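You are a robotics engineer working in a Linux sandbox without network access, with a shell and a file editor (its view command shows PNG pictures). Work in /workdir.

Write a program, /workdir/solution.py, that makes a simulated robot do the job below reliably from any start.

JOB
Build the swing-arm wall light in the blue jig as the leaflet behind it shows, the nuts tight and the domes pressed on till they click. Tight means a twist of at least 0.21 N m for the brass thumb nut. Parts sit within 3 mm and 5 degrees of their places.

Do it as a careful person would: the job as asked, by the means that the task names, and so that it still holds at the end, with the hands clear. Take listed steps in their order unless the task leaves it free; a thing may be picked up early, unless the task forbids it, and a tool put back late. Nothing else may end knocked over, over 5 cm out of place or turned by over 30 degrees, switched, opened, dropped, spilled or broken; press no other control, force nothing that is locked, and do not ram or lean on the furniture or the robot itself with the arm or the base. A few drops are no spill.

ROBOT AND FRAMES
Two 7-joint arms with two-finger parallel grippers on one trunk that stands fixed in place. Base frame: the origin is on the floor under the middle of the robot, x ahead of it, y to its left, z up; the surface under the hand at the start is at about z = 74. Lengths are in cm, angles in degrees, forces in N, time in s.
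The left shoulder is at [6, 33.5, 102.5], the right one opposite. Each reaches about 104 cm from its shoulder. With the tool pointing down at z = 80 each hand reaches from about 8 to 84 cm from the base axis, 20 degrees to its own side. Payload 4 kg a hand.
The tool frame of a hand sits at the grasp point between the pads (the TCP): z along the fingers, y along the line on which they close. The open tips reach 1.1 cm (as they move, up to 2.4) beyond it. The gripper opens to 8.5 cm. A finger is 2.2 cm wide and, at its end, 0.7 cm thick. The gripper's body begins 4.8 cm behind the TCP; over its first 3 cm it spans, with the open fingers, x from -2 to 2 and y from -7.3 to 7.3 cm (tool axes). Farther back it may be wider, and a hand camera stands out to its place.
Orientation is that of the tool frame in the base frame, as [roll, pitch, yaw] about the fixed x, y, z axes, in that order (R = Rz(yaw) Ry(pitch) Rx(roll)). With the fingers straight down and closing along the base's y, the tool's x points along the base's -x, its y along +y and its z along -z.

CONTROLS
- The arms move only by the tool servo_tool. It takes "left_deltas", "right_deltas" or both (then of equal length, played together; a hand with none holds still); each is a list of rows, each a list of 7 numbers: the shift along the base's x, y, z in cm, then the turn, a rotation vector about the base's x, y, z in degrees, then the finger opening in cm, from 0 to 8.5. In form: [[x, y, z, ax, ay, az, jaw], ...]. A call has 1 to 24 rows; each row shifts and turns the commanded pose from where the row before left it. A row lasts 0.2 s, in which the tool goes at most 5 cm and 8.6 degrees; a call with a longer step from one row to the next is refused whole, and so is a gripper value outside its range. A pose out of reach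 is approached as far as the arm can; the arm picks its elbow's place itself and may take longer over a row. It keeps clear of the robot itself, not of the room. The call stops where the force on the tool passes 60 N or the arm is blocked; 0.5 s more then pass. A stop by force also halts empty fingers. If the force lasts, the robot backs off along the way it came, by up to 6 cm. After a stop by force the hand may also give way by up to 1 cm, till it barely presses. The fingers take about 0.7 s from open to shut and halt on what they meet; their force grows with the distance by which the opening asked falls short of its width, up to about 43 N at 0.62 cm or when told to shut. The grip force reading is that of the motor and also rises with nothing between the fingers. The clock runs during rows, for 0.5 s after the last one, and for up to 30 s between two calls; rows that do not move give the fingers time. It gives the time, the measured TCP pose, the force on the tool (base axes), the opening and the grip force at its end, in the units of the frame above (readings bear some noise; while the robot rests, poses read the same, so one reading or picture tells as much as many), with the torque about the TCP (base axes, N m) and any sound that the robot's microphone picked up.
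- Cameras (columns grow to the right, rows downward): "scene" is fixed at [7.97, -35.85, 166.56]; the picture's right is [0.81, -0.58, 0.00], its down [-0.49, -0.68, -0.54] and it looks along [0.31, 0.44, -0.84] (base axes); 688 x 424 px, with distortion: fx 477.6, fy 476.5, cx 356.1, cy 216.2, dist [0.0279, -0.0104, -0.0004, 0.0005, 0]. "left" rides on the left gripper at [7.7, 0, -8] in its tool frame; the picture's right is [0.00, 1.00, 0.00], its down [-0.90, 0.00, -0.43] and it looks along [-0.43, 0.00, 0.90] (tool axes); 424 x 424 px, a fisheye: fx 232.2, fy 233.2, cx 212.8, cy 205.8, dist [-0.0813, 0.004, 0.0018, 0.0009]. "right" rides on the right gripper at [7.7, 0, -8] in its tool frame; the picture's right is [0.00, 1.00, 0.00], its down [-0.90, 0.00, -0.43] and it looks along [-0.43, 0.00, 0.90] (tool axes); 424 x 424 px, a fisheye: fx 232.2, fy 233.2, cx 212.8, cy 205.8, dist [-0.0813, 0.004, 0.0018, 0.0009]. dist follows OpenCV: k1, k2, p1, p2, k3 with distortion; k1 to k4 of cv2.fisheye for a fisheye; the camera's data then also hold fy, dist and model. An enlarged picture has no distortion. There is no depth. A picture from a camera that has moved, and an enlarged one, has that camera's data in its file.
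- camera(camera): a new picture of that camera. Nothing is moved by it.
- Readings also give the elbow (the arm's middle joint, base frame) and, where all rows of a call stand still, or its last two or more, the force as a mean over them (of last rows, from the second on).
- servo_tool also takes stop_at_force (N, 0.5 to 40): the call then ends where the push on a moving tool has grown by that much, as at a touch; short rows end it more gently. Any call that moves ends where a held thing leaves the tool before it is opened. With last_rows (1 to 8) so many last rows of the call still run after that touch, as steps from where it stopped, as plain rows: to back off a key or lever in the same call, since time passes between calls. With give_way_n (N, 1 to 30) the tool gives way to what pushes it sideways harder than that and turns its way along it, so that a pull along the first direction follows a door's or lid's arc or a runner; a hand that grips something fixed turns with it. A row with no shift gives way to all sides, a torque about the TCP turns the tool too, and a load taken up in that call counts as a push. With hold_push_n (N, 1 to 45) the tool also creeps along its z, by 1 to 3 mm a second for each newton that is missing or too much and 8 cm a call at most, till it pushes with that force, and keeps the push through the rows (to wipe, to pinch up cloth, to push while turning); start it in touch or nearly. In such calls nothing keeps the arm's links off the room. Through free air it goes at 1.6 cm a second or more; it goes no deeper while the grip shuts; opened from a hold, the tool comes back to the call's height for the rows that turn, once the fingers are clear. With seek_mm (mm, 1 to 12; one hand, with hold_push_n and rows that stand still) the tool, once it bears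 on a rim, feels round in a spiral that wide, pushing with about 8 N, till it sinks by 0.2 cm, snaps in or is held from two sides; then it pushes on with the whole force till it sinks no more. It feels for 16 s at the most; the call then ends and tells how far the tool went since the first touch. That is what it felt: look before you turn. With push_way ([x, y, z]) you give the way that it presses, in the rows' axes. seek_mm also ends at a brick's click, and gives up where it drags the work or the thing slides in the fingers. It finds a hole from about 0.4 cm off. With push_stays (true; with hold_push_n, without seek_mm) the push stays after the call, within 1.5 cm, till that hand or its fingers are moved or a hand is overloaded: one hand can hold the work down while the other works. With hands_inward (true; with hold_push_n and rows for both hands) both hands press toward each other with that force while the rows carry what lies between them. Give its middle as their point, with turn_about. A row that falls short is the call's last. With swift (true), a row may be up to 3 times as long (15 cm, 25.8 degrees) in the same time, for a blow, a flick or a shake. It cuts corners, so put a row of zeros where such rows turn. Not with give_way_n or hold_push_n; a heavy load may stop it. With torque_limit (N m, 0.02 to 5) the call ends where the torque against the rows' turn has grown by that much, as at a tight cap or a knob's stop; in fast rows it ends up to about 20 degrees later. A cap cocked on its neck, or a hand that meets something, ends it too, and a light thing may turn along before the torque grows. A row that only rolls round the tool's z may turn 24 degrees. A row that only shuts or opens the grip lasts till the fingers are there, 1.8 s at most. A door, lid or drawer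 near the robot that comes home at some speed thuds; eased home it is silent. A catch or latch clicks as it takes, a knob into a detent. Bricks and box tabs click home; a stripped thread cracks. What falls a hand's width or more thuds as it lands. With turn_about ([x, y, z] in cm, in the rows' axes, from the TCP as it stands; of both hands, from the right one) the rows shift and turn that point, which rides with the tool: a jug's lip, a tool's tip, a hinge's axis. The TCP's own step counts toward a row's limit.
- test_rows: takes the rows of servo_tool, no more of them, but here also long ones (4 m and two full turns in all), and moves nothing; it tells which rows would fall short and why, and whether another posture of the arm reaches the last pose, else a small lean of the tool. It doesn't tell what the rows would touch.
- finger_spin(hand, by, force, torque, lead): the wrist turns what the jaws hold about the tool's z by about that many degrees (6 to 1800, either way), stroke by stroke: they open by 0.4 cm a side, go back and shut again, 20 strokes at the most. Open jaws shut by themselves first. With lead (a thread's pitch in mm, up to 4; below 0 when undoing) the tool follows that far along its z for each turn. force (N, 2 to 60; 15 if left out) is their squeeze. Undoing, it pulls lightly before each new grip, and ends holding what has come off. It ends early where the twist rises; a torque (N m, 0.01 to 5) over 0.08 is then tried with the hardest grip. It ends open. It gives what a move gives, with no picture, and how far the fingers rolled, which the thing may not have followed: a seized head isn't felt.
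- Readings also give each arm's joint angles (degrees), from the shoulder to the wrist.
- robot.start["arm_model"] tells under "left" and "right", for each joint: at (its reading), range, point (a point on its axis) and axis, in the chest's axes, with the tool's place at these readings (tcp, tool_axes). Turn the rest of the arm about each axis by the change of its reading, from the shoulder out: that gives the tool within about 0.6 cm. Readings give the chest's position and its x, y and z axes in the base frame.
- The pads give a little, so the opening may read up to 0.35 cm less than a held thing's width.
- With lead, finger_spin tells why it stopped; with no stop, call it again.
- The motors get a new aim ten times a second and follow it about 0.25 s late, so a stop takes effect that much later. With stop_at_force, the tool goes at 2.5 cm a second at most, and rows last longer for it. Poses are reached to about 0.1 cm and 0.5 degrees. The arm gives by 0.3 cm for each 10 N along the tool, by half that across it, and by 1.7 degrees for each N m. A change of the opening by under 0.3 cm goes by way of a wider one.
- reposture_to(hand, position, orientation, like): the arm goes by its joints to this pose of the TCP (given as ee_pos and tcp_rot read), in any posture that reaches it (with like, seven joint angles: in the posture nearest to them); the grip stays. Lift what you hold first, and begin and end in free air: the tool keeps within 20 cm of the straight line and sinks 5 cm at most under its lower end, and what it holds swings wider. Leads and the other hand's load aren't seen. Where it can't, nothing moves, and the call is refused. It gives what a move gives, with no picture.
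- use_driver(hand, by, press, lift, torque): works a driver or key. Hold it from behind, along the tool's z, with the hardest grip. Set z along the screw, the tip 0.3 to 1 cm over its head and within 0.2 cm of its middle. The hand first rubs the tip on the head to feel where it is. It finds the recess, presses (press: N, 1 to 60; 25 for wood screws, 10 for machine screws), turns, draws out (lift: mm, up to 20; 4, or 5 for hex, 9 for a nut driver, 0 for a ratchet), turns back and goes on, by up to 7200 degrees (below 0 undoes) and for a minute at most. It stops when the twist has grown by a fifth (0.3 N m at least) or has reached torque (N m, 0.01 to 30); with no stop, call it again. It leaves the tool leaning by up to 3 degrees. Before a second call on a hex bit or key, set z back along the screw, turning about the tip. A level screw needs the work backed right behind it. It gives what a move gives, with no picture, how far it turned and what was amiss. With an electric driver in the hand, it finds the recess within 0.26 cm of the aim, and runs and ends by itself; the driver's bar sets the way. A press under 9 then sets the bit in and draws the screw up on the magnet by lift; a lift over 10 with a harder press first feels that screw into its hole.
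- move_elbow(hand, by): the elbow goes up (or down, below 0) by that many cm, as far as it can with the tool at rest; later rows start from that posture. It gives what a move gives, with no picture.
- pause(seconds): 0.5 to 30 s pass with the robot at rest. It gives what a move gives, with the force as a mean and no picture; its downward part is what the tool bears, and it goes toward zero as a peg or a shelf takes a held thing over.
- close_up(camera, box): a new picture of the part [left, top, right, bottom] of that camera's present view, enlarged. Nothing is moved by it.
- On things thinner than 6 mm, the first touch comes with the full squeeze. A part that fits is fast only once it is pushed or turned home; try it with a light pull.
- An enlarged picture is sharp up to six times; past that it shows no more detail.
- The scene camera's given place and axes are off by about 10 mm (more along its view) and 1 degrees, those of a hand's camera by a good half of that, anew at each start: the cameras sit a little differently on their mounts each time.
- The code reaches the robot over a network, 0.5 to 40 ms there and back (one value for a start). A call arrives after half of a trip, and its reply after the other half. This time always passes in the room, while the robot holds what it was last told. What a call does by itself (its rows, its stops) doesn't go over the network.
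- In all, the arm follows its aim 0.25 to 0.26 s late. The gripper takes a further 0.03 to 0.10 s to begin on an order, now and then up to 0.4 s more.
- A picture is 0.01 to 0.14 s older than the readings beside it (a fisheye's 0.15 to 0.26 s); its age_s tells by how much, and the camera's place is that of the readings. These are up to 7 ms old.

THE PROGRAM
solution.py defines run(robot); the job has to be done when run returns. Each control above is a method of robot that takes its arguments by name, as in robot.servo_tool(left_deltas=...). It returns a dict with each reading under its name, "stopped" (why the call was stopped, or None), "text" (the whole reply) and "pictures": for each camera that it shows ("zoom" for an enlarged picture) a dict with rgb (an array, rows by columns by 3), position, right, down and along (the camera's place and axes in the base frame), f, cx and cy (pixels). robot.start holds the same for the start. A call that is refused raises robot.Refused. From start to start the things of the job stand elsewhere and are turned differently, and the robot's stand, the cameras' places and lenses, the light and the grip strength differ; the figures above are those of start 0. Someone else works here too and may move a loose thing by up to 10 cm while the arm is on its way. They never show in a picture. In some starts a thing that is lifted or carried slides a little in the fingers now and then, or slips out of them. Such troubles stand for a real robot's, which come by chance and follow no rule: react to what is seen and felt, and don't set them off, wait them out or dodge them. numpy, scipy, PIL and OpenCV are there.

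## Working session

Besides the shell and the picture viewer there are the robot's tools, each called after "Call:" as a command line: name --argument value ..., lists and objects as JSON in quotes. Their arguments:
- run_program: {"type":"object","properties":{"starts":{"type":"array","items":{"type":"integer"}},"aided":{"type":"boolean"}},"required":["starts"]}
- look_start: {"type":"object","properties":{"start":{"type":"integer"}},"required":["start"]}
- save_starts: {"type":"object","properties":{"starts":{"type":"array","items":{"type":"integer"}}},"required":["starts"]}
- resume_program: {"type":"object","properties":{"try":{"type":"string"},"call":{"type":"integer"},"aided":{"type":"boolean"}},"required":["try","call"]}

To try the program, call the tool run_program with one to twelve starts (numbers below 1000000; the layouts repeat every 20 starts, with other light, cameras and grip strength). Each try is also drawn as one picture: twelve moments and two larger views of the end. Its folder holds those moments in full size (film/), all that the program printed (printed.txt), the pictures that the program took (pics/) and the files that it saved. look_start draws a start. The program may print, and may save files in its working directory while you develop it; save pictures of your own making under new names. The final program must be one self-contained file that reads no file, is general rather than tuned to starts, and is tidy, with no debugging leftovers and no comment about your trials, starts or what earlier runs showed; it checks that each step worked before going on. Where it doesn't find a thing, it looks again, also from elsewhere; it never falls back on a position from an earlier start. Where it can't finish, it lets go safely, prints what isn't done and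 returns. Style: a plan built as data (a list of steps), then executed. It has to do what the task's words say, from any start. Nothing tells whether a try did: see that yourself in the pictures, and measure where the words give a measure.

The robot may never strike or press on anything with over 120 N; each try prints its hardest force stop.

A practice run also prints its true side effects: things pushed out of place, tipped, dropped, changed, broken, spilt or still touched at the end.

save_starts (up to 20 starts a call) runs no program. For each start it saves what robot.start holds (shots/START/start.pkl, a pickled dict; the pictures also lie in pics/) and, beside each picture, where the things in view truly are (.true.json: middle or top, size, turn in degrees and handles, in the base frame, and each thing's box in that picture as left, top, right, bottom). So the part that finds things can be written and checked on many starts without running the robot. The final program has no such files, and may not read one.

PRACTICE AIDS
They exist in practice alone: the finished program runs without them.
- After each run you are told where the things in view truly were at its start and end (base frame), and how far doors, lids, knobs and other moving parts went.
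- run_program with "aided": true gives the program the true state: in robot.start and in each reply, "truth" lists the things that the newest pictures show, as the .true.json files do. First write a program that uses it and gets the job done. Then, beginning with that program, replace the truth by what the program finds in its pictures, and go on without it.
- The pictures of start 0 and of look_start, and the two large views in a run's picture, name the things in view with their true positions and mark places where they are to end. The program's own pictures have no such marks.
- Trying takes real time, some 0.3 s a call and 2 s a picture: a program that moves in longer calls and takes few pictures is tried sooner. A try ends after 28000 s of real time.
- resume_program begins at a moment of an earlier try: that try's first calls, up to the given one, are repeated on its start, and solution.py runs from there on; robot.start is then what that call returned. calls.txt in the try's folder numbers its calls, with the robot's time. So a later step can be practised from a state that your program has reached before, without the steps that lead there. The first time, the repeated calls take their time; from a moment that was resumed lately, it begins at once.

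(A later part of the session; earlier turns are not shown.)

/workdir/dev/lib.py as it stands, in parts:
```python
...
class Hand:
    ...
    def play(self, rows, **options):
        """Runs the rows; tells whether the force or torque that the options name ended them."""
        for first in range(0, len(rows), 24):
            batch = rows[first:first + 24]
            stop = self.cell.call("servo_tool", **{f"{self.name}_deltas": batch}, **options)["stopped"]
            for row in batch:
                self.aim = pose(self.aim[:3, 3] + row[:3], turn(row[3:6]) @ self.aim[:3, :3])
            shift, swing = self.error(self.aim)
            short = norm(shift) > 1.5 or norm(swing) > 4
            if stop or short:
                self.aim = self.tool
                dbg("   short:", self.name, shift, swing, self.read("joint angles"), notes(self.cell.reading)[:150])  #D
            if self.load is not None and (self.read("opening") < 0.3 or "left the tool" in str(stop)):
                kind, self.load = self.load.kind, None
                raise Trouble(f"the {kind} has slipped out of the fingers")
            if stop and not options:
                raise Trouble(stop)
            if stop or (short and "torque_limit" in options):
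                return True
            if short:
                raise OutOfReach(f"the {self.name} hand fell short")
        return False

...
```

Call:
run_program --starts '[120,121,122,123,124,125,126,127,128,129]'

```text
start 120: the program ran to its end; ended at 1989 s after 1178 calls; force stops 0; side effects: none; picture: runs/033_start120/film.png
truly, at the start (base frame, cm): short twin-rod arm middle [50.3, 36.0, 76.1], turned -180.0 degrees; short twin-rod arm middle [50.3, -17.0, 76.1], turned -180.0 degrees; black wall bracket middle [57.6, 49.4, 76.5], turned 150.0 degrees; black lamp head middle [47.5, -28.5, 77.0], turned 143.0 degrees; flat-sided brass pivot middle [43.4, 42.3, 78.3], turned -7.0 degrees; red friction washer middle [37.0, 28.0, 76.6], turned -90.0 degrees; flat-sided brass pivot middle [43.7, 20.7, 78.3], turned -90.0 degrees; red friction washer middle [37.0, 20.7, 76.6], turned -90.0 degrees; flat-sided brass pivot middle [43.7, 13.4, 78.3], turned -90.0 degrees; red friction washer middle [37.0, 13.4, 76.6], turned -90.0 degrees; brass thumb nut middle [34.9, 7.1, 75.8], turned 77.0 degrees; brass dome middle [43.5, 5.6, 76.3], turned -90.0 degrees; brass thumb nut middle [36.7, -1.7, 75.8], turned -90.0 degrees; brass dome middle [43.5, -1.7, 76.3], turned -90.0 degrees; brass thumb nut middle [36.7, -9.0, 75.8], turned -90.0 degrees; brass dome middle [43.5, -9.0, 76.3], turned -90.0 degrees
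truly, at the end (base frame, cm): short twin-rod arm middle [55.6, 17.8, 79.4], turned 115.0 degrees; short twin-rod arm middle [55.6, 1.2, 81.6], turned -115.0 degrees; black wall bracket middle [54.7, 26.7, 81.6], turned -90.0 degrees; black lamp head middle [56.2, -7.6, 79.4], turned -89.0 degrees; flat-sided brass pivot middle [59.5, 9.5, 81.0], turned -93.0 degrees; red friction washer middle [51.5, 26.7, 80.5], turned -92.0 degrees; flat-sided brass pivot middle [51.5, 26.7, 81.0], turned -92.0 degrees; red friction washer middle [59.4, 9.5, 80.5], turned -91.0 degrees; flat-sided brass pivot middle [51.5, -7.7, 81.0], turned -93.0 degrees; red friction washer middle [51.4, -7.7, 80.5], turned -90.0 degrees; brass thumb nut middle [51.5, 26.7, 83.1], turned 60.0 degrees; brass dome middle [51.5, 26.7, 83.8], turned -85.0 degrees; brass thumb nut middle [59.5, 9.5, 83.1], turned -107.0 degrees; brass dome middle [59.5, 9.5, 83.8], turned -86.0 degrees; brass thumb nut middle [51.5, -7.7, 83.1], turned -106.0 degrees; brass dome middle [51.5, -7.7, 83.8], turned -90.0 degrees
put on the pivot (middle): the pivot has slipped out of the fingers
put on the pivot (middle): no pivot is seen that can be gripped and brought to its place
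put on the pivot (middle): no pivot is seen that can be gripped and brought to its place
put on the pivot (middle): no pivot is seen that can be gripped and brought to its place
put on the pivot (middle): no pivot is seen that can be gripped and brought to its place
put on the pivot (middle): no pivot is seen that can be gripped and brought to its place

start 121: the program ran to its end; ended at 985 s after 645 calls; force stops 0; side effects: none; picture: runs/033_start121/film.png
truly, at the start (base frame, cm): short twin-rod arm middle [40.3, 31.0, 76.1], turned -180.0 degrees; short twin-rod arm middle [40.3, -22.0, 76.1], turned -180.0 degrees; black wall bracket middle [46.9, 42.9, 76.7], turned -152.0 degrees; black lamp head middle [43.7, -34.0, 76.6], turned 135.0 degrees; flat-sided brass pivot middle [33.7, 23.0, 78.3], turned -90.0 degrees; red friction washer middle [27.0, 23.0, 76.6], turned -90.0 degrees; flat-sided brass pivot middle [33.7, 15.7, 78.3], turned -90.0 degrees; red friction washer middle [27.0, 15.7, 76.6], turned -90.0 degrees; flat-sided brass pivot middle [33.7, 8.4, 78.3], turned -90.0 degrees; red friction washer middle [27.0, 8.4, 76.6], turned -90.0 degrees; brass thumb nut middle [25.7, 2.5, 75.8], turned 14.0 degrees; brass dome middle [32.7, 1.6, 76.3], turned -169.0 degrees; brass thumb nut middle [26.7, -6.7, 75.8], turned -90.0 degrees; brass dome middle [33.5, -6.7, 76.3], turned -90.0 degrees; brass thumb nut middle [26.7, -14.0, 75.8], turned -90.0 degrees; brass dome middle [33.5, -14.0, 76.3], turned -90.0 degrees
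truly, at the end (base frame, cm): short twin-rod arm middle [45.6, 12.9, 79.4], turned 115.0 degrees; short twin-rod arm middle [45.5, -3.7, 81.6], turned -115.0 degrees; black wall bracket middle [44.6, 21.7, 81.6], turned -92.0 degrees; black lamp head middle [46.2, -12.6, 79.4], turned -90.0 degrees; flat-sided brass pivot middle [41.5, 21.8, 81.0], turned -93.0 degrees; red friction washer middle [49.4, 4.6, 80.5], turned -90.0 degrees; flat-sided brass pivot middle [49.5, 4.6, 81.0], turned -93.0 degrees; red friction washer middle [41.5, 21.8, 80.5], turned -92.0 degrees; flat-sided brass pivot middle [41.5, -12.6, 81.0], turned -93.0 degrees; red friction washer middle [41.4, -12.6, 80.5], turned -89.0 degrees; brass thumb nut middle [41.5, 21.8, 83.1], turned -2.0 degrees; brass dome middle [41.5, 21.8, 83.8], turned -170.0 degrees; brass thumb nut middle [41.5, -12.6, 83.1], turned -107.0 degrees; brass dome middle [49.5, 4.6, 83.8], turned -96.0 degrees; brass thumb nut middle [49.5, 4.6, 83.1], turned -109.0 degrees; brass dome middle [41.5, -12.6, 83.8], turned -93.0 degrees

start 122: the program ran to its end; ended at 1142 s after 654 calls; force stops 0; side effects: none; picture: runs/033_start122/film.png
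truly, at the start (base frame, cm): short twin-rod arm middle [40.3, 26.0, 76.1], turned -180.0 degrees; short twin-rod arm middle [40.3, -27.0, 76.1], turned -180.0 degrees; black wall bracket middle [37.2, 38.8, 76.5], turned -55.0 degrees; black lamp head middle [34.0, -38.2, 77.1], turned -96.0 degrees; flat-sided brass pivot middle [33.7, 18.0, 78.3], turned -90.0 degrees; red friction washer middle [27.0, 18.0, 76.6], turned -90.0 degrees; flat-sided brass pivot middle [33.7, 10.7, 78.3], turned -90.0 degrees; red friction washer middle [27.0, 10.7, 76.6], turned -90.0 degrees; flat-sided brass pivot middle [33.7, 3.4, 78.3], turned -90.0 degrees; red friction washer middle [27.0, 3.4, 76.6], turned -90.0 degrees; brass thumb nut middle [26.7, -4.4, 75.8], turned -90.0 degrees; brass dome middle [33.5, -4.4, 76.3], turned -90.0 degrees; brass thumb nut middle [26.7, -11.7, 75.8], turned -90.0 degrees; brass dome middle [33.5, -11.7, 76.3], turned -90.0 degrees; brass thumb nut middle [26.7, -19.0, 75.8], turned -90.0 degrees; brass dome middle [33.5, -19.0, 76.3], turned -90.0 degrees
truly, at the end (base frame, cm): short twin-rod arm middle [45.6, 7.9, 79.4], turned 115.0 degrees; short twin-rod arm middle [45.6, -8.7, 81.6], turned -115.0 degrees; black wall bracket middle [44.7, 16.7, 81.6], turned -91.0 degrees; black lamp head middle [46.2, -17.6, 79.4], turned -90.0 degrees; flat-sided brass pivot middle [41.5, 16.8, 81.0], turned -93.0 degrees; red friction washer middle [49.5, -0.4, 80.5], turned -89.0 degrees; flat-sided brass pivot middle [49.5, -0.4, 81.0], turned -93.0 degrees; red friction washer middle [41.5, 16.8, 80.5], turned -92.0 degrees; flat-sided brass pivot middle [41.4, -17.6, 81.0], turned -93.0 degrees; red friction washer middle [41.4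, -17.5, 80.5], turned -88.0 degrees; brass thumb nut middle [41.5, 16.8, 83.1], turned -106.0 degrees; brass dome middle [41.5, 16.8, 83.8], turned -96.0 degrees; brass thumb nut middle [41.4, -17.6, 83.1], turned -105.0 degrees; brass dome middle [41.4, -17.6, 83.8], turned -87.0 degrees; brass thumb nut middle [49.5, -0.4, 83.1], turned -108.0 degrees; brass dome middle [49.5, -0.4, 83.8], turned -95.0 degrees

start 123: the program ran to its end; ended at 1080 s after 672 calls; force stops 0; side effects: none; picture: runs/033_start123/film.png
truly, at the start (base frame, cm): short twin-rod arm middle [55.3, 21.0, 76.1], turned -180.0 degrees; short twin-rod arm middle [55.3, -32.0, 76.1], turned -180.0 degrees; black wall bracket middle [58.3, 33.2, 77.1], turned 72.0 degrees; black lamp head middle [58.0, -51.1, 76.4], turned -18.0 degrees; flat-sided brass pivot middle [39.2, 22.2, 78.3], turned -68.0 degrees; red friction washer middle [42.0, 13.0, 76.6], turned -90.0 degrees; flat-sided brass pivot middle [48.4, 34.1, 78.3], turned -92.0 degrees; red friction washer middle [42.0, 5.7, 76.6], turned -90.0 degrees; flat-sided brass pivot middle [48.7, -1.6, 78.3], turned -90.0 degrees; red friction washer middle [42.0, -1.6, 76.6], turned -90.0 degrees; brass thumb nut middle [40.0, -9.7, 75.8], turned 33.0 degrees; brass dome middle [48.5, -9.4, 76.3], turned -90.0 degrees; brass thumb nut middle [41.7, -16.7, 75.8], turned -90.0 degrees; brass dome middle [48.5, -16.7, 76.3], turned -90.0 degrees; brass thumb nut middle [41.7, -24.0, 75.8], turned -90.0 degrees; brass dome middle [48.5, -24.0, 76.3], turned -90.0 degrees
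truly, at the end (base frame, cm): short twin-rod arm middle [60.6, 2.9, 79.4], turned 115.0 degrees; short twin-rod arm middle [60.6, -13.8, 81.6], turned -115.0 degrees; black wall bracket middle [59.6, 11.7, 81.6], turned -92.0 degrees; black lamp head middle [61.2, -22.6, 79.4], turned -90.0 degrees; flat-sided brass pivot middle [56.5, 11.8, 81.0], turned -93.0 degrees; red friction washer middle [56.5, 11.9, 80.5], turned -89.0 degrees; flat-sided brass pivot middle [64.5, -5.4, 81.0], turned -93.0 degrees; red friction washer middle [64.5, -5.4, 80.5], turned -91.0 degrees; flat-sided brass pivot middle [56.4, -22.6, 81.0], turned -93.0 degrees; red friction washer middle [56.4, -22.6, 80.5], turned -89.0 degrees; brass thumb nut middle [56.5, 11.8, 83.1], turned 17.0 degrees; brass dome middle [56.5, 11.8, 83.8], turned -87.0 degrees; brass thumb nut middle [64.5, -5.4, 83.1], turned -107.0 degrees; brass dome middle [64.5, -5.4, 83.8], turned -98.0 degrees; brass thumb nut middle [56.4, -22.6, 83.1], turned -102.0 degrees; brass dome middle [56.4, -22.6, 83.8], turned -95.0 degrees

start 124: the program ran to its end; ended at 1062 s after 707 calls; force stops 0; side effects: none; picture: runs/033_start124/film.png
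truly, at the start (base frame, cm): short twin-rod arm middle [40.3, 26.0, 76.1], turned -180.0 degrees; short twin-rod arm middle [36.5, -27.3, 76.1], turned 178.0 degrees; black wall bracket middle [39.2, 37.9, 76.6], turned -169.0 degrees; black lamp head middle [43.4, -39.8, 76.7], turned -34.0 degrees; flat-sided brass pivot middle [21.7, 25.6, 77.8], turned -32.0 degrees; red friction washer middle [27.0, 18.0, 76.6], turned -90.0 degrees; flat-sided brass pivot middle [28.8, 35.5, 78.3], turned 155.0 degrees; red friction washer middle [27.0, 10.7, 76.6], turned -90.0 degrees; flat-sided brass pivot middle [33.7, 3.4, 78.3], turned -90.0 degrees; red friction washer middle [27.0, 3.4, 76.6], turned -90.0 degrees; brass thumb nut middle [26.7, -4.4, 75.8], turned -90.0 degrees; brass dome middle [33.5, -4.4, 76.3], turned -90.0 degrees; brass thumb nut middle [26.7, -10.1, 75.8], turned -67.0 degrees; brass dome middle [33.5, -11.7, 76.3], turned -90.0 degrees; brass thumb nut middle [27.6, -20.8, 75.8], turned -137.0 degrees; brass dome middle [33.5, -19.0, 76.3], turned -90.0 degrees
truly, at the end (base frame, cm): short twin-rod arm middle [45.7, 7.9, 79.4], turned 115.0 degrees; short twin-rod arm middle [45.7, -8.8, 81.6], turned -115.0 degrees; black wall bracket middle [44.7, 16.7, 81.6], turned -91.0 degrees; black lamp head middle [46.3, -17.6, 79.4], turned -90.0 degrees; flat-sided brass pivot middle [49.5, -0.4, 81.0], turned -93.0 degrees; red friction washer middle [49.5, -0.5, 80.5], turned -91.0 degrees; flat-sided brass pivot middle [41.5, 16.7, 81.0], turned 88.0 degrees; red friction washer middle [41.6, 16.8, 80.5], turned -88.0 degrees; flat-sided brass pivot middle [41.5, -17.6, 81.0], turned -93.0 degrees; red friction washer middle [41.5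, -17.6, 80.5], turned -87.0 degrees; brass thumb nut middle [41.5, 16.7, 83.1], turned -108.0 degrees; brass dome middle [41.5, 16.7, 83.8], turned -87.0 degrees; brass thumb nut middle [41.5, -17.6, 83.1], turned -86.0 degrees; brass dome middle [41.5, -17.6, 83.8], turned -83.0 degrees; brass thumb nut middle [49.5, -0.4, 83.1], turned -153.0 degrees; brass dome middle [49.5, -0.4, 83.8], turned -96.0 degrees
put on the pivot (right): the pivot has slipped out of the fingers

start 125: the program ran to its end; ended at 1041 s after 696 calls; force stops 0; side effects: none; picture: runs/033_start125/film.png
truly, at the start (base frame, cm): short twin-rod arm middle [50.3, 36.0, 76.1], turned -180.0 degrees; short twin-rod arm middle [50.3, -17.0, 76.1], turned -180.0 degrees; black wall bracket middle [48.3, 47.2, 77.5], turned -92.0 degrees; black lamp head middle [56.8, -29.9, 77.0], turned -156.0 degrees; flat-sided brass pivot middle [31.4, 35.0, 77.8], turned -31.0 degrees; red friction washer middle [37.0, 28.0, 76.6], turned -90.0 degrees; flat-sided brass pivot middle [43.7, 20.7, 78.3], turned -90.0 degrees; red friction washer middle [37.0, 20.7, 76.6], turned -90.0 degrees; flat-sided brass pivot middle [43.7, 13.4, 78.3], turned -90.0 degrees; red friction washer middle [37.0, 13.4, 76.6], turned -90.0 degrees; brass thumb nut middle [36.7, 5.6, 75.8], turned -90.0 degrees; brass dome middle [43.5, 5.6, 76.3], turned -90.0 degrees; brass thumb nut middle [36.7, -1.7, 75.8], turned -90.0 degrees; brass dome middle [43.5, -1.7, 76.3], turned -90.0 degrees; brass thumb nut middle [36.7, -9.0, 75.8], turned -90.0 degrees; brass dome middle [43.5, -9.0, 76.3], turned -90.0 degrees
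truly, at the end (base frame, cm): short twin-rod arm middle [55.6, 17.9, 79.4], turned 115.0 degrees; short twin-rod arm middle [55.6, 1.3, 81.6], turned -115.0 degrees; black wall bracket middle [54.7, 26.8, 81.6], turned -91.0 degrees; black lamp head middle [56.3, -7.6, 79.4], turned -90.0 degrees; flat-sided brass pivot middle [59.5, 9.6, 81.0], turned -93.0 degrees; red friction washer middle [51.5, 26.8, 80.5], turned -94.0 degrees; flat-sided brass pivot middle [51.5, 26.8, 81.0], turned -93.0 degrees; red friction washer middle [59.5, 9.6, 80.5], turned -88.0 degrees; flat-sided brass pivot middle [51.5, -7.6, 81.0], turned -93.0 degrees; red friction washer middle [51.4, -7.6, 80.5], turned -91.0 degrees; brass thumb nut middle [51.5, 26.8, 83.1], turned -112.0 degrees; brass dome middle [51.5, 26.8, 83.8], turned -86.0 degrees; brass thumb nut middle [59.5, 9.6, 83.1], turned -105.0 degrees; brass dome middle [59.5, 9.6, 83.8], turned -97.0 degrees; brass thumb nut middle [51.5, -7.6, 83.1], turned -110.0 degrees; brass dome middle [51.5, -7.6, 83.8], turned -86.0 degrees
put on the nut (left): the nut is not where it was

start 126: the program ran to its end; ended at 1009 s after 667 calls; force stops 0; side effects: none; picture: runs/033_start126/film.png
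truly, at the start (base frame, cm): short twin-rod arm middle [45.3, 21.0, 76.1], turned -180.0 degrees; short twin-rod arm middle [45.3, -32.0, 76.1], turned -180.0 degrees; black wall bracket middle [44.8, 32.3, 77.1], turned 97.0 degrees; black lamp head middle [49.3, -45.4, 76.9], turned 171.0 degrees; flat-sided brass pivot middle [38.9, 14.1, 78.3], turned 77.0 degrees; red friction washer middle [32.0, 13.0, 76.6], turned -90.0 degrees; flat-sided brass pivot middle [26.2, -3.3, 77.1], turned -94.0 degrees; red friction washer middle [32.0, 5.7, 76.6], turned -90.0 degrees; flat-sided brass pivot middle [39.1, 5.3, 78.3], turned -5.0 degrees; red friction washer middle [32.0, -1.6, 76.6], turned -90.0 degrees; brass thumb nut middle [31.7, -9.4, 75.8], turned -90.0 degrees; brass dome middle [38.5, -9.4, 76.3], turned -90.0 degrees; brass thumb nut middle [31.7, -16.7, 75.8], turned -90.0 degrees; brass dome middle [38.5, -16.7, 76.3], turned -90.0 degrees; brass thumb nut middle [31.7, -24.0, 75.8], turned -90.0 degrees; brass dome middle [38.5, -24.0, 76.3], turned -90.0 degrees
truly, at the end (base frame, cm): short twin-rod arm middle [50.7, 2.9, 79.4], turned 115.0 degrees; short twin-rod arm middle [50.6, -13.7, 81.6], turned -115.0 degrees; black wall bracket middle [49.7, 11.7, 81.6], turned -91.0 degrees; black lamp head middle [51.3, -22.7, 79.4], turned -90.0 degrees; flat-sided brass pivot middle [46.5, 11.7, 81.0], turned 88.0 degrees; red friction washer middle [46.6, 11.7, 80.5], turned -89.0 degrees; flat-sided brass pivot middle [46.5, -22.6, 81.0], turned -93.0 degrees; red friction washer middle [54.6, -5.5, 80.5], turned -89.0 degrees; flat-sided brass pivot middle [54.5, -5.4, 81.0], turned -93.0 degrees; red friction washer middle [46.5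, -22.7, 80.5], turned -91.0 degrees; brass thumb nut middle [46.5, 11.7, 83.1], turned -105.0 degrees; brass dome middle [46.5, 11.7, 83.8], turned -86.0 degrees; brass thumb nut middle [46.5, -22.6, 83.1], turned -107.0 degrees; brass dome middle [54.5, -5.4, 83.8], turned -86.0 degrees; brass thumb nut middle [54.5, -5.4, 83.1], turned -111.0 degrees; brass dome middle [46.5, -22.6, 83.8], turned -88.0 degrees

start 127: the program ran to its end; ended at 1065 s after 693 calls; force stops 0; side effects: none; picture: runs/033_start127/film.png
truly, at the start (base frame, cm): short twin-rod arm middle [50.3, 31.0, 76.1], turned -180.0 degrees; short twin-rod arm middle [50.3, -22.0, 76.1], turned -180.0 degrees; black wall bracket middle [54.9, 46.8, 76.5], turned -136.0 degrees; black lamp head middle [60.7, -43.7, 76.0], turned -90.0 degrees; flat-sided brass pivot middle [44.0, 39.5, 78.3], turned 106.0 degrees; red friction washer middle [37.0, 23.0, 76.6], turned -90.0 degrees; flat-sided brass pivot middle [43.7, 15.7, 78.3], turned -90.0 degrees; red friction washer middle [37.0, 15.7, 76.6], turned -90.0 degrees; flat-sided brass pivot middle [43.7, 8.4, 78.3], turned -90.0 degrees; red friction washer middle [37.0, 8.4, 76.6], turned -90.0 degrees; brass thumb nut middle [36.7, 0.6, 75.8], turned -90.0 degrees; brass dome middle [43.5, 0.6, 76.3], turned -90.0 degrees; brass thumb nut middle [35.1, -5.6, 75.8], turned -124.0 degrees; brass dome middle [43.5, -6.7, 76.3], turned -90.0 degrees; brass thumb nut middle [36.7, -14.0, 75.8], turned -90.0 degrees; brass dome middle [43.5, -14.0, 76.3], turned -90.0 degrees
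truly, at the end (base frame, cm): short twin-rod arm middle [55.5, 12.9, 79.4], turned 115.0 degrees; short twin-rod arm middle [55.5, -3.8, 81.6], turned -115.0 degrees; black wall bracket middle [54.6, 21.7, 81.6], turned -92.0 degrees; black lamp head middle [56.2, -12.6, 79.4], turned 90.0 degrees; flat-sided brass pivot middle [59.4, 4.6, 81.0], turned 87.0 degrees; red friction washer middle [51.5, 21.8, 80.5], turned -88.0 degrees; flat-sided brass pivot middle [51.5, 21.8, 81.0], turned -93.0 degrees; red friction washer middle [59.4, 4.6, 80.5], turned -89.0 degrees; flat-sided brass pivot middle [51.4, -12.7, 81.0], turned -92.0 degrees; red friction washer middle [51.4, -12.6, 80.5], turned -86.0 degrees; brass thumb nut middle [51.5, 21.8, 83.1], turned -105.0 degrees; brass dome middle [51.5, 21.8, 83.8], turned -86.0 degrees; brass thumb nut middle [59.4, 4.6, 83.1], turned -138.0 degrees; brass dome middle [51.4, -12.7, 83.8], turned -92.0 degrees; brass thumb nut middle [51.4, -12.7, 83.1], turned -104.0 degrees; brass dome middle [59.4, 4.6, 83.8], turned -83.0 degrees
put on the pivot (left): the pivot is not where it was

start 128: the program ran to its end; ended at 956 s after 622 calls; force stops 0; side effects: none; picture: runs/033_start128/film.png
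truly, at the start (base frame, cm): short twin-rod arm middle [50.3, 31.0, 76.1], turned -180.0 degrees; short twin-rod arm middle [50.3, -22.0, 76.1], turned -180.0 degrees; black wall bracket middle [57.4, 44.8, 76.5], turned 142.0 degrees; black lamp head middle [58.3, -38.3, 76.4], turned 44.0 degrees; flat-sided brass pivot middle [33.7, 29.8, 78.3], turned -28.0 degrees; red friction washer middle [37.0, 23.0, 76.6], turned -90.0 degrees; flat-sided brass pivot middle [43.7, 15.7, 78.3], turned -90.0 degrees; red friction washer middle [37.0, 15.7, 76.6], turned -90.0 degrees; flat-sided brass pivot middle [43.7, 8.4, 78.3], turned -90.0 degrees; red friction washer middle [37.0, 8.4, 76.6], turned -90.0 degrees; brass thumb nut middle [36.7, 0.6, 75.8], turned -90.0 degrees; brass dome middle [43.5, 0.6, 76.3], turned -90.0 degrees; brass thumb nut middle [37.0, -4.9, 75.8], turned 8.0 degrees; brass dome middle [43.5, -6.7, 76.3], turned -90.0 degrees; brass thumb nut middle [36.7, -14.0, 75.8], turned -90.0 degrees; brass dome middle [43.5, -14.0, 76.3], turned -90.0 degrees
truly, at the end (base frame, cm): short twin-rod arm middle [55.6, 12.9, 79.4], turned 115.0 degrees; short twin-rod arm middle [55.6, -3.7, 81.6], turned -115.0 degrees; black wall bracket middle [54.7, 21.7, 81.6], turned -91.0 degrees; black lamp head middle [56.3, -12.6, 79.4], turned -90.0 degrees; flat-sided brass pivot middle [59.5, 4.6, 81.0], turned -93.0 degrees; red friction washer middle [51.5, 21.8, 80.5], turned -94.0 degrees; flat-sided brass pivot middle [51.5, 21.8, 81.0], turned -92.0 degrees; red friction washer middle [59.5, 4.6, 80.5], turned -92.0 degrees; flat-sided brass pivot middle [51.5, -12.6, 81.0], turned -92.0 degrees; red friction washer middle [51.4, -12.6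, 80.5], turned -88.0 degrees; brass thumb nut middle [51.5, 21.8, 83.1], turned -108.0 degrees; brass dome middle [51.5, 21.8, 83.8], turned -94.0 degrees; brass thumb nut middle [59.5, 4.6, 83.1], turned -7.0 degrees; brass dome middle [59.5, 4.6, 83.8], turned -90.0 degrees; brass thumb nut middle [51.5, -12.6, 83.1], turned -108.0 degrees; brass dome middle [51.5, -12.6, 83.8], turned -89.0 degrees

start 129: the program ran to its end; ended at 1080 s after 717 calls; force stops 0; side effects: none; picture: runs/033_start129/film.png
truly, at the start (base frame, cm): short twin-rod arm middle [40.3, 21.0, 76.1], turned -180.0 degrees; short twin-rod arm middle [40.3, -32.0, 76.1], turned -180.0 degrees; black wall bracket middle [39.1, 36.7, 76.5], turned 5.0 degrees; black lamp head middle [43.6, -48.7, 76.4], turned 47.0 degrees; flat-sided brass pivot middle [33.7, 13.0, 78.3], turned -90.0 degrees; red friction washer middle [27.0, 13.0, 76.6], turned -90.0 degrees; flat-sided brass pivot middle [33.7, 5.7, 78.3], turned -90.0 degrees; red friction washer middle [27.0, 5.7, 76.6], turned -90.0 degrees; flat-sided brass pivot middle [33.7, -1.6, 78.3], turned -90.0 degrees; red friction washer middle [27.0, -1.6, 76.6], turned -90.0 degrees; brass thumb nut middle [26.7, -9.4, 75.8], turned -90.0 degrees; brass dome middle [33.5, -9.4, 76.3], turned -90.0 degrees; brass thumb nut middle [26.7, -16.7, 75.8], turned -90.0 degrees; brass dome middle [33.5, -16.7, 76.3], turned -90.0 degrees; brass thumb nut middle [26.7, -24.0, 75.8], turned -90.0 degrees; brass dome middle [33.5, -24.0, 76.3], turned -90.0 degrees
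truly, at the end (base frame, cm): short twin-rod arm middle [45.6, 3.0, 79.4], turned 115.0 degrees; short twin-rod arm middle [45.6, -13.7, 81.6], turned -115.0 degrees; black wall bracket middle [44.7, 11.8, 81.6], turned -92.0 degrees; black lamp head middle [46.3, -22.6, 79.4], turned -89.0 degrees; flat-sided brass pivot middle [41.5, 11.8, 81.0], turned -92.0 degrees; red friction washer middle [49.4, -5.4, 80.5], turned -92.0 degrees; flat-sided brass pivot middle [49.5, -5.4, 81.0], turned -93.0 degrees; red friction washer middle [41.5, 11.9, 80.5], turned -93.0 degrees; flat-sided brass pivot middle [41.5, -22.7, 81.0], turned -93.0 degrees; red friction washer middle [41.4, -22.6, 80.5], turned -88.0 degrees; brass thumb nut middle [41.5, -22.7, 83.1], turned -110.0 degrees; brass dome middle [41.5, 11.8, 83.8], turned -90.0 degrees; brass thumb nut middle [41.5, 11.8, 83.1], turned -105.0 degrees; brass dome middle [41.5, -22.7, 83.8], turned -93.0 degrees; brass thumb nut middle [49.5, -5.4, 83.1], turned -110.0 degrees; brass dome middle [49.5, -5.4, 83.8], turned -89.0 degrees
put on the nut (right): the nut is not where it was
```

```bash
cd /workdir; for s in runs/033_*; do echo -n "$(grep -c finger_spin $s/calls.txt) "; done; echo; cat dev/pv.py dev/ps.py; ls runs/033_start120/pics | grep png | sed -n '1,400p' | tr '\n' ' ' | cut -c1-2500; awk '{print}' runs/033_start120/calls.txt | grep -E "close_up|camera" | awk '{printf "%s:%d ",$1,$2}' | cut -c1-2500
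```

```text
7 3 8 3 3 3 3 3 3 3 
# pv.py RUN x y z half-size first last : crops round a world point from the program's own pictures
import sys,glob,json,cv2,numpy as np
run=sys.argv[1]; P=np.array([float(x) for x in sys.argv[2:5]]); H=float(sys.argv[5]); a,b=int(sys.argv[6]),int(sys.argv[7])
ims=[]
for f in sorted(glob.glob('/workdir/runs/'+run+'/pics/*_zoom.json'),key=lambda f:int(f.split('/')[-1].split('_')[0])):
    n=int(f.split('/')[-1].split('_')[0])
    if not a<=n<=b: continue
    d=json.load(open(f)); im=cv2.imread(f[:-5]+'.png')
    q=P-np.array(d['position']); z=q@d['along']; u=d['cx']+d['f']*(q@d['right'])/z; v=d['cy']+d['f']*(q@d['down'])/z
    if z<0 or not(0<u<im.shape[1] and 0<v<im.shape[0]): continue
    r=H*d['f']/z; M=np.array([[100/r,0,100-100*u/r],[0,100/r,100-100*v/r]]); c=cv2.warpAffine(im,M,(200,200),flags=cv2.INTER_CUBIC)
    cv2.putText(c,str(n),(3,14),0,.45,(0,0,255),1); ims.append(c)
ims=ims[:18]
while len(ims)%6: ims.append(ims[0]*0)
cv2.imwrite('/workdir/view/v.png',np.vstack([np.hstack(ims[i:i+6]) for i in range(0,len(ims),6)]))
# ps.py RUN first last cols size : sheet of the program's own pictures
import sys,glob,cv2,numpy as np
run=sys.argv[1]; a,b,cols,S=map(int,sys.argv[2:6]); ims=[]
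for f in sorted(glob.glob('/workdir/runs/'+run+'/pics/*.png'),key=lambda f:int(f.split('/')[-1].split('_')[0])):
    n=int(f.split('/')[-1].split('_')[0])
    if a<=n<=b and 'scene' not in f:
        c=cv2.resize(cv2.imread(f),(S,S),interpolation=cv2.INTER_AREA); cv2.putText(c,str(n),(3,14),0,.45,(0,0,255),1); ims.append(c)
while len(ims)%cols: ims.append(ims[0]*0)
cv2.imwrite('/workdir/view/v.png',np.vstack([np.hstack(ims[i:i+cols]) for i in range(0,len(ims),cols)]))
000_left.png 000_right.png 000_scene.png 006_zoom.png 009_zoom.png 013_zoom.png 017_zoom.png 020_zoom.png 026_zoom.png 030_zoom.png 033_zoom.png 037_zoom.png 041_zoom.png 046_zoom.png 049_zoom.png 053_zoom.png 056_zoom.png 062_zoom.png 066_zoom.png 069_zoom.png 073_zoom.png 078_zoom.png 082_zoom.png 091_zoom.png 1006_zoom.png 1009_zoom.png 1017_zoom.png 1027_zoom.png 105_zoom.png 1074_zoom.png 1078_zoom.png 1081_zoom.png 1088_zoom.png 1098_zoom.png 109_zoom.png 113_zoom.png 1146_zoom.png 1152_zoom.png 1155_zoom.png 1163_zoom.png 1174_zoom.png 1180_zoom.png 1183_zoom.png 1190_zoom.png 1203_zoom.png 1207_zoom.png 1210_zoom.png 1217_zoom.png 1227_zoom.png 122_zoom.png 1237_zoom.png 133_zoom.png 137_zoom.png 140_zoom.png 150_zoom.png 153_zoom.png 156_zoom.png 160_zoom.png 165_zoom.png 168_zoom.png 172_zoom.png 175_zoom.png 178_zoom.png 184_zoom.png 187_zoom.png 190_zoom.png 193_zoom.png 197_zoom.png 200_zoom.png 205_zoom.png 208_zoom.png 224_zoom.png 227_zoom.png 230_zoom.png 233_zoom.png 239_zoom.png 242_zoom.png 245_zoom.png 248_zoom.png 254_zoom.png 257_zoom.png 263_zoom.png 266_zoom.png 269_zoom.png 272_zoom.png 278_zoom.png 281_zoom.png 284_zoom.png 287_zoom.png 290_zoom.png 295_zoom.png 298_zoom.png 302_zoom.png 305_zoom.png 309_zoom.png 312_zoom.png 317_zoom.png 320_zoom.png 324_zoom.png 327_zoom.png 332_zoom.png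 335_zoom.png 338_zoom.png 341_zoom.png 344_zoom.png 350_zoom.png 353_zoom.png 356_zoom.png 359_zoom.png 363_zoom.png 366_zoom.png 371_zoom.png 374_zoom.png 377_zoom.png 381_zoom.png 386_zoom.png 389_zoom.png 392_zoom.png 395_zoom.png 398_zoom.png 403_zoom.png 406_zoom.png 409_zoom.png 413_zoom.png 417_zoom.png 420_zoom.png 426_zoom.png 440_zoom.png 443_zoom.png 456_zoom.png 459_zoom.png 462_zoom.png 465_zoom.png 471_zoom.png 474_zoom.png 477_zoom.png 480_zoom.png 486_zoom.png 489_zoom.png 492_zoom.png 495_zoom.png 500_zoom.png 503_zoom.png 507_zoom.png 510_zoom.png 515_zoom.png 518_zoom.png 521_zoom.png 524_zoom.png 527_zoom.png 532_zoom.png 535_zoom.png 538_zoom.png 541_zoom.png 545_zoom.png 548_zoom.png 553_zoom.png 556_zoom.png 559_zoom.png 562_zoom.png 567_zoom.png 570_zoom.png 573_zoom.png 576_zoom.png 579_zoom.png 585_zoom.png 588_zoom.png 591_zoom.png 594_zoom.png 597_zoom.png 601_zoom.png 608_zoom.png 612_zoom.png 615_zoom.png 632_zoom.png 635_zoom.png 638_zoom.png 642_zoom.png 647_zoom.png 650_zoom.png 653_zoom.png 656_zoom.png 662_zoom.png 665_zoom.png 675_zoom.png 685_zoom.png 689_zoom.png 692_zoom.png 699_zoom.png 711_zoom.png 718_z
5:6 8:10 11:14 14:18 17:23 22:31 25:35 28:39 31:43 34:47 38:57 41:59 44:62 47:65 52:70 55:73 58:76 61:79 65:113 68:116 76:128 88:138 92:142 95:145 103:156 113:166 117:169 120:171 128:184 131:188 134:191 137:197 142:203 145:205 148:207 151:210 154:214 159:219 162:222 165:225 168:228 171:261 174:265 178:280 181:282 195:305 198:308 201:311 204:315 209:321 212:323 215:326 218:329 223:363 226:367 231:382 234:386 237:390 240:395 245:401 248:404 251:407 254:410 257:413 262:419 265:421 268:425 271:428 274:461 277:465 282:478 285:482 288:485 291:491 296:497 299:499 302:501 305:505 308:507 313:512 316:514 319:518 322:521 325:555 328:558 333:571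 336:575 339:578 342:584 347:591 350:594 353:597 356:600 359:602 364:607 367:609 370:612 373:616 376:649 379:653 385:666 398:688 401:690 414:709 417:711 420:715 423:718 428:724 431:727 434:730 437:733 442:769 445:773 448:780 451:784 456:797 459:801 462:805 465:811 470:817 473:819 476:822 479:825 482:828 487:833 490:837 493:840 496:844 499:877 502:881 507:893 510:896 513:900 516:906 521:911 524:913 527:916 530:919 533:922 538:927 541:929 544:933 547:936 550:970 553:973 560:984 564:988 567:990 584:1016 587:1019 590:1022 593:1025 598:1030 601:1033 604:1036 607:1038 613:1074 616:1076 625:1090 635:1099 639:1102 642:1105 649:1116 661:1132 667:1142 670:1144 685:1171 688:1173 691:1176 694:1179 699:1184 702:1187 705:1190 708:1193 714:1224 717:1227 726:1240 737:1256 741:1260 744:1262 753:1275 764:1288 770:1295 773:1298 781:1308 795:1324 799:1326 802:1329 809:1339 821:1355 825:1360 828:1362 835:1373 847:1388 853:1395 856:1397 865:1410 875:1422 879:1425 882:1427 891:1438 904:1450 943:1599 949:1606 952:1609 960:1620 970:1629 1016:1742 1020:1746 1023:1748 1030:1758 1040:1768 1086:1885 1092:1892 1095:1894 1103:1904 1114:1917 1120:1924 1123:1927 1130:1937 1143:1949 1147:1953 1150:1955 1157:1965 1167:1975 1176:1985 
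```

View /workdir/runs/033_start120/film.png

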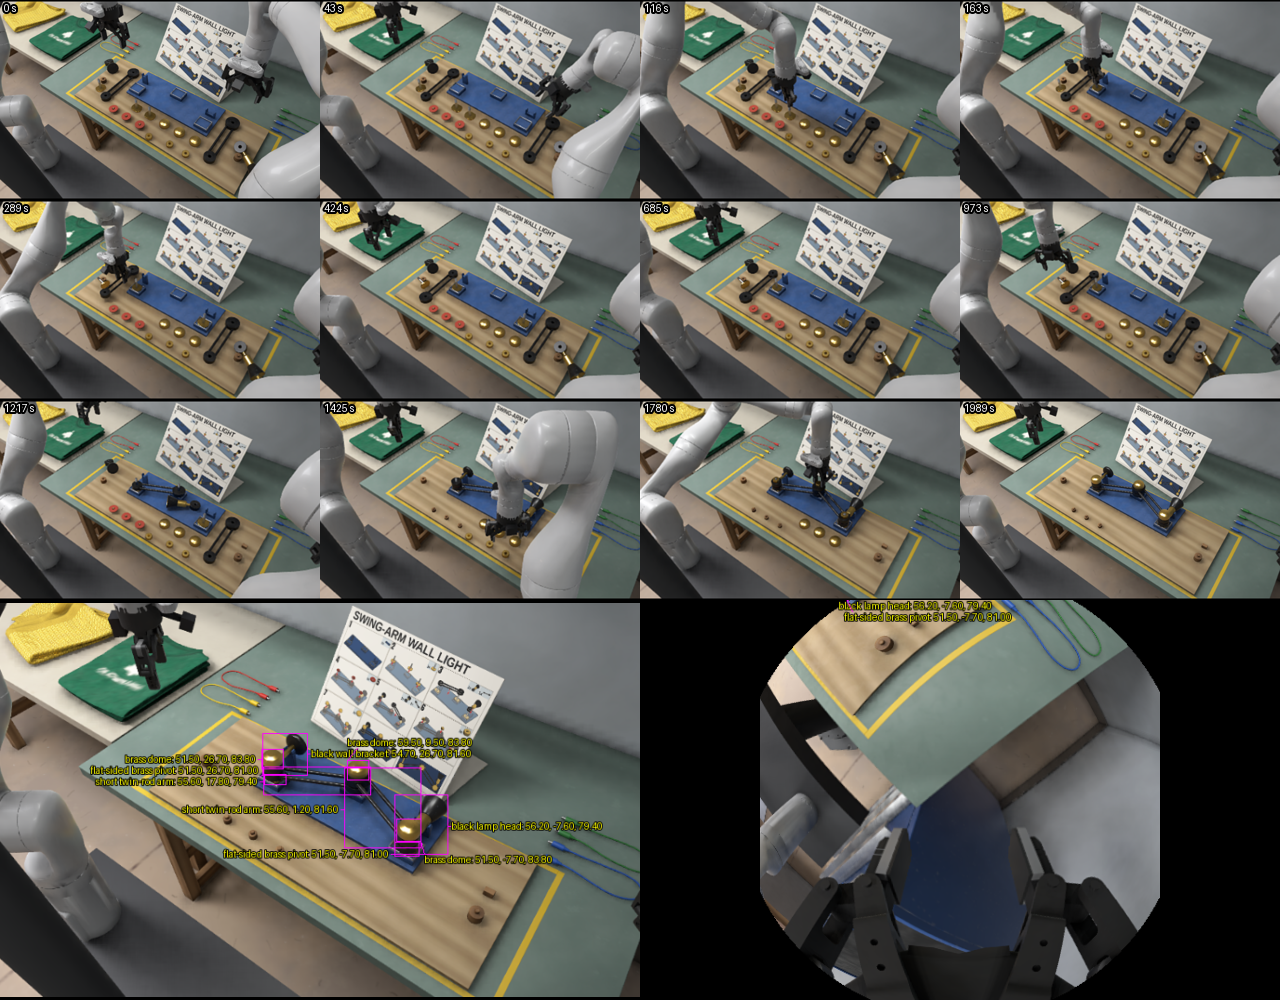

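```bash
cd /workdir && python3 dev/pv.py 033_start120 45 43 77 6 150 420 && cp view/v.png view/a.png && python3 dev/ps.py 033_start120 585 620 5 240 && python3 -c "
import cv2,numpy as np
a=cv2.imread('view/a.png');b=cv2.imread('view/v.png');cv2.imwrite('view/v.png',np.vstack([a,b]))"; sed -n '165,195p;370,402p;546,584p' runs/033_start120/calls.txt | tr '\n' ';' | sed 's/servo_tool/sv/g'
```

```text
165 225.8 s close_up;166 227.3 s sv;167 228.3 s pause;168 228.3 s close_up;169 260.8 s sv;170 261.8 s pause;171 261.8 s close_up;172 264.6 s sv;173 265.6 s pause;174 265.6 s close_up;175 274.6 s test_rows;176 279.0 s sv;177 280.0 s pause;178 280.0 s close_up;179 281.2 s sv;180 282.2 s pause;181 282.2 s close_up;182 283.2 s sv;183 283.9 s sv;184 284.6 s sv;185 287.4 s sv;186 288.5 s sv;187 289.4 s sv;188 294.7 s sv;189 295.6 s sv;190 298.7 s sv;191 300.1 s sv;192 301.4 s sv;193 304.7 s sv;194 305.7 s pause;195 305.7 s close_up;370 612.7 s close_up;371 614.9 s sv;372 616.0 s pause;373 616.0 s close_up;374 648.4 s sv;375 649.4 s pause;376 649.5 s close_up;377 652.6 s sv;378 653.6 s pause;379 653.6 s close_up;380 661.2 s test_rows;381 662.6 s sv;382 663.9 s sv;383 665.4 s sv;384 666.4 s pause;385 666.5 s close_up;386 669.9 s test_rows;387 671.7 s sv;388 673.0 s sv;389 674.3 s sv;390 675.6 s sv;391 676.9 s sv;392 677.8 s sv;393 677.8 s test_rows;394 680.7 s test_rows;395 685.4 s test_rows;396 687.3 s sv;397 688.3 s pause;398 688.3 s close_up;399 689.6 s sv;400 690.6 s pause;401 690.6 s close_up;402 691.5 s sv;546 936.5 s pause;547 936.5 s close_up;548 969.0 s sv;549 970.0 s pause;550 970.0 s close_up;551 972.7 s sv;552 973.7 s pause;553 973.7 s close_up;554 978.7 s test_rows;555 979.8 s sv;556 981.1 s sv;557 982.5 s sv;558 983.4 s sv;559 984.4 s pause;560 984.4 s close_up;561 987.0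 s test_rows;562 987.7 s sv;563 988.7 s pause;564 988.8 s close_up;565 989.8 s sv;566 990.8 s pause;567 990.8 s close_up;568 992.0 s sv;569 992.7 s sv;570 993.4 s sv;571 997.1 s sv;572 998.2 s sv;573 999.2 s sv;574 1000.5 s sv;575 1001.8 s sv;576 1003.2 s sv;577 1004.5 s sv;578 1005.6 s sv;579 1009.2 s sv;580 1010.1 s sv;581 1011.4 s sv;582 1015.0 s sv;583 1016.0 s pause;584 1016.1 s close_up;
```

View /workdir/view/v.png

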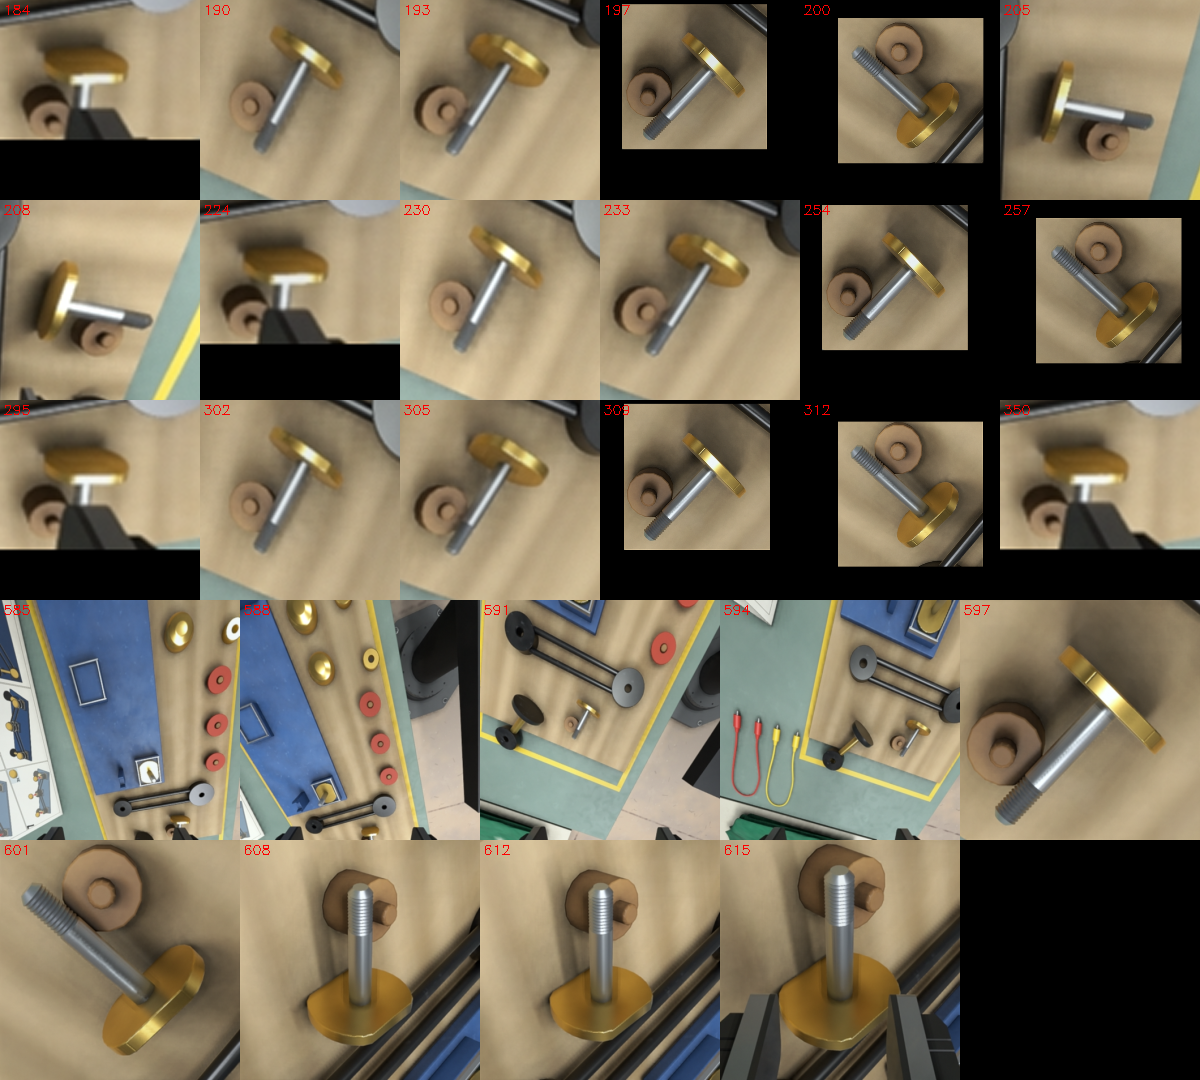

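```bash
cd /workdir; cmp solution.py dev/final_032.py && echo same; wc -l solution.py; python3 dev/lint.py; ls; ls src dev | head -100
```

```text
same
1868 solution.py
undefined []
unused []
long []
build.py
dev
mont.py
pics
runs
sheet.py
shots
solution.py
src
start0
tr.py
view
dev:
c1.py
c2.py
c3.py
c4.py
cal1.py
crop.py
d1.py
devtools.py
e1.py
e2.py
e3.py
e4.py
e5.py
ep.py
f1.py
fallback_027.py
final_032.py
fitdev.py
g1.py
g2.py
h1.py
lib.py
lib0.py
lint.py
off.py
ps.py
pv.py
r1.py
r2.py
r3.py
r4.py
s1.py
s2.py
s3.py
s4.py
s5.py
st.py
sub.py
t1.py
t2.py
t3.py
t4.py
u1.py
u2.py
u3.py
u4.py
u5.py
u6.py
vf.py
x_drop.py
x_flip.py
x_p1.py
x_p2.py
x_p3.py
x_p4.py
x_plain.py
x_survey.py
x_t.py
x_tq.py
x_w.py

src:
a_geometry.py
a_kit.py
b_pictures.py
c_finder.py
d_hand.py
e_cell.py
f_grips.py
g_skills.py
h_plan.py
```

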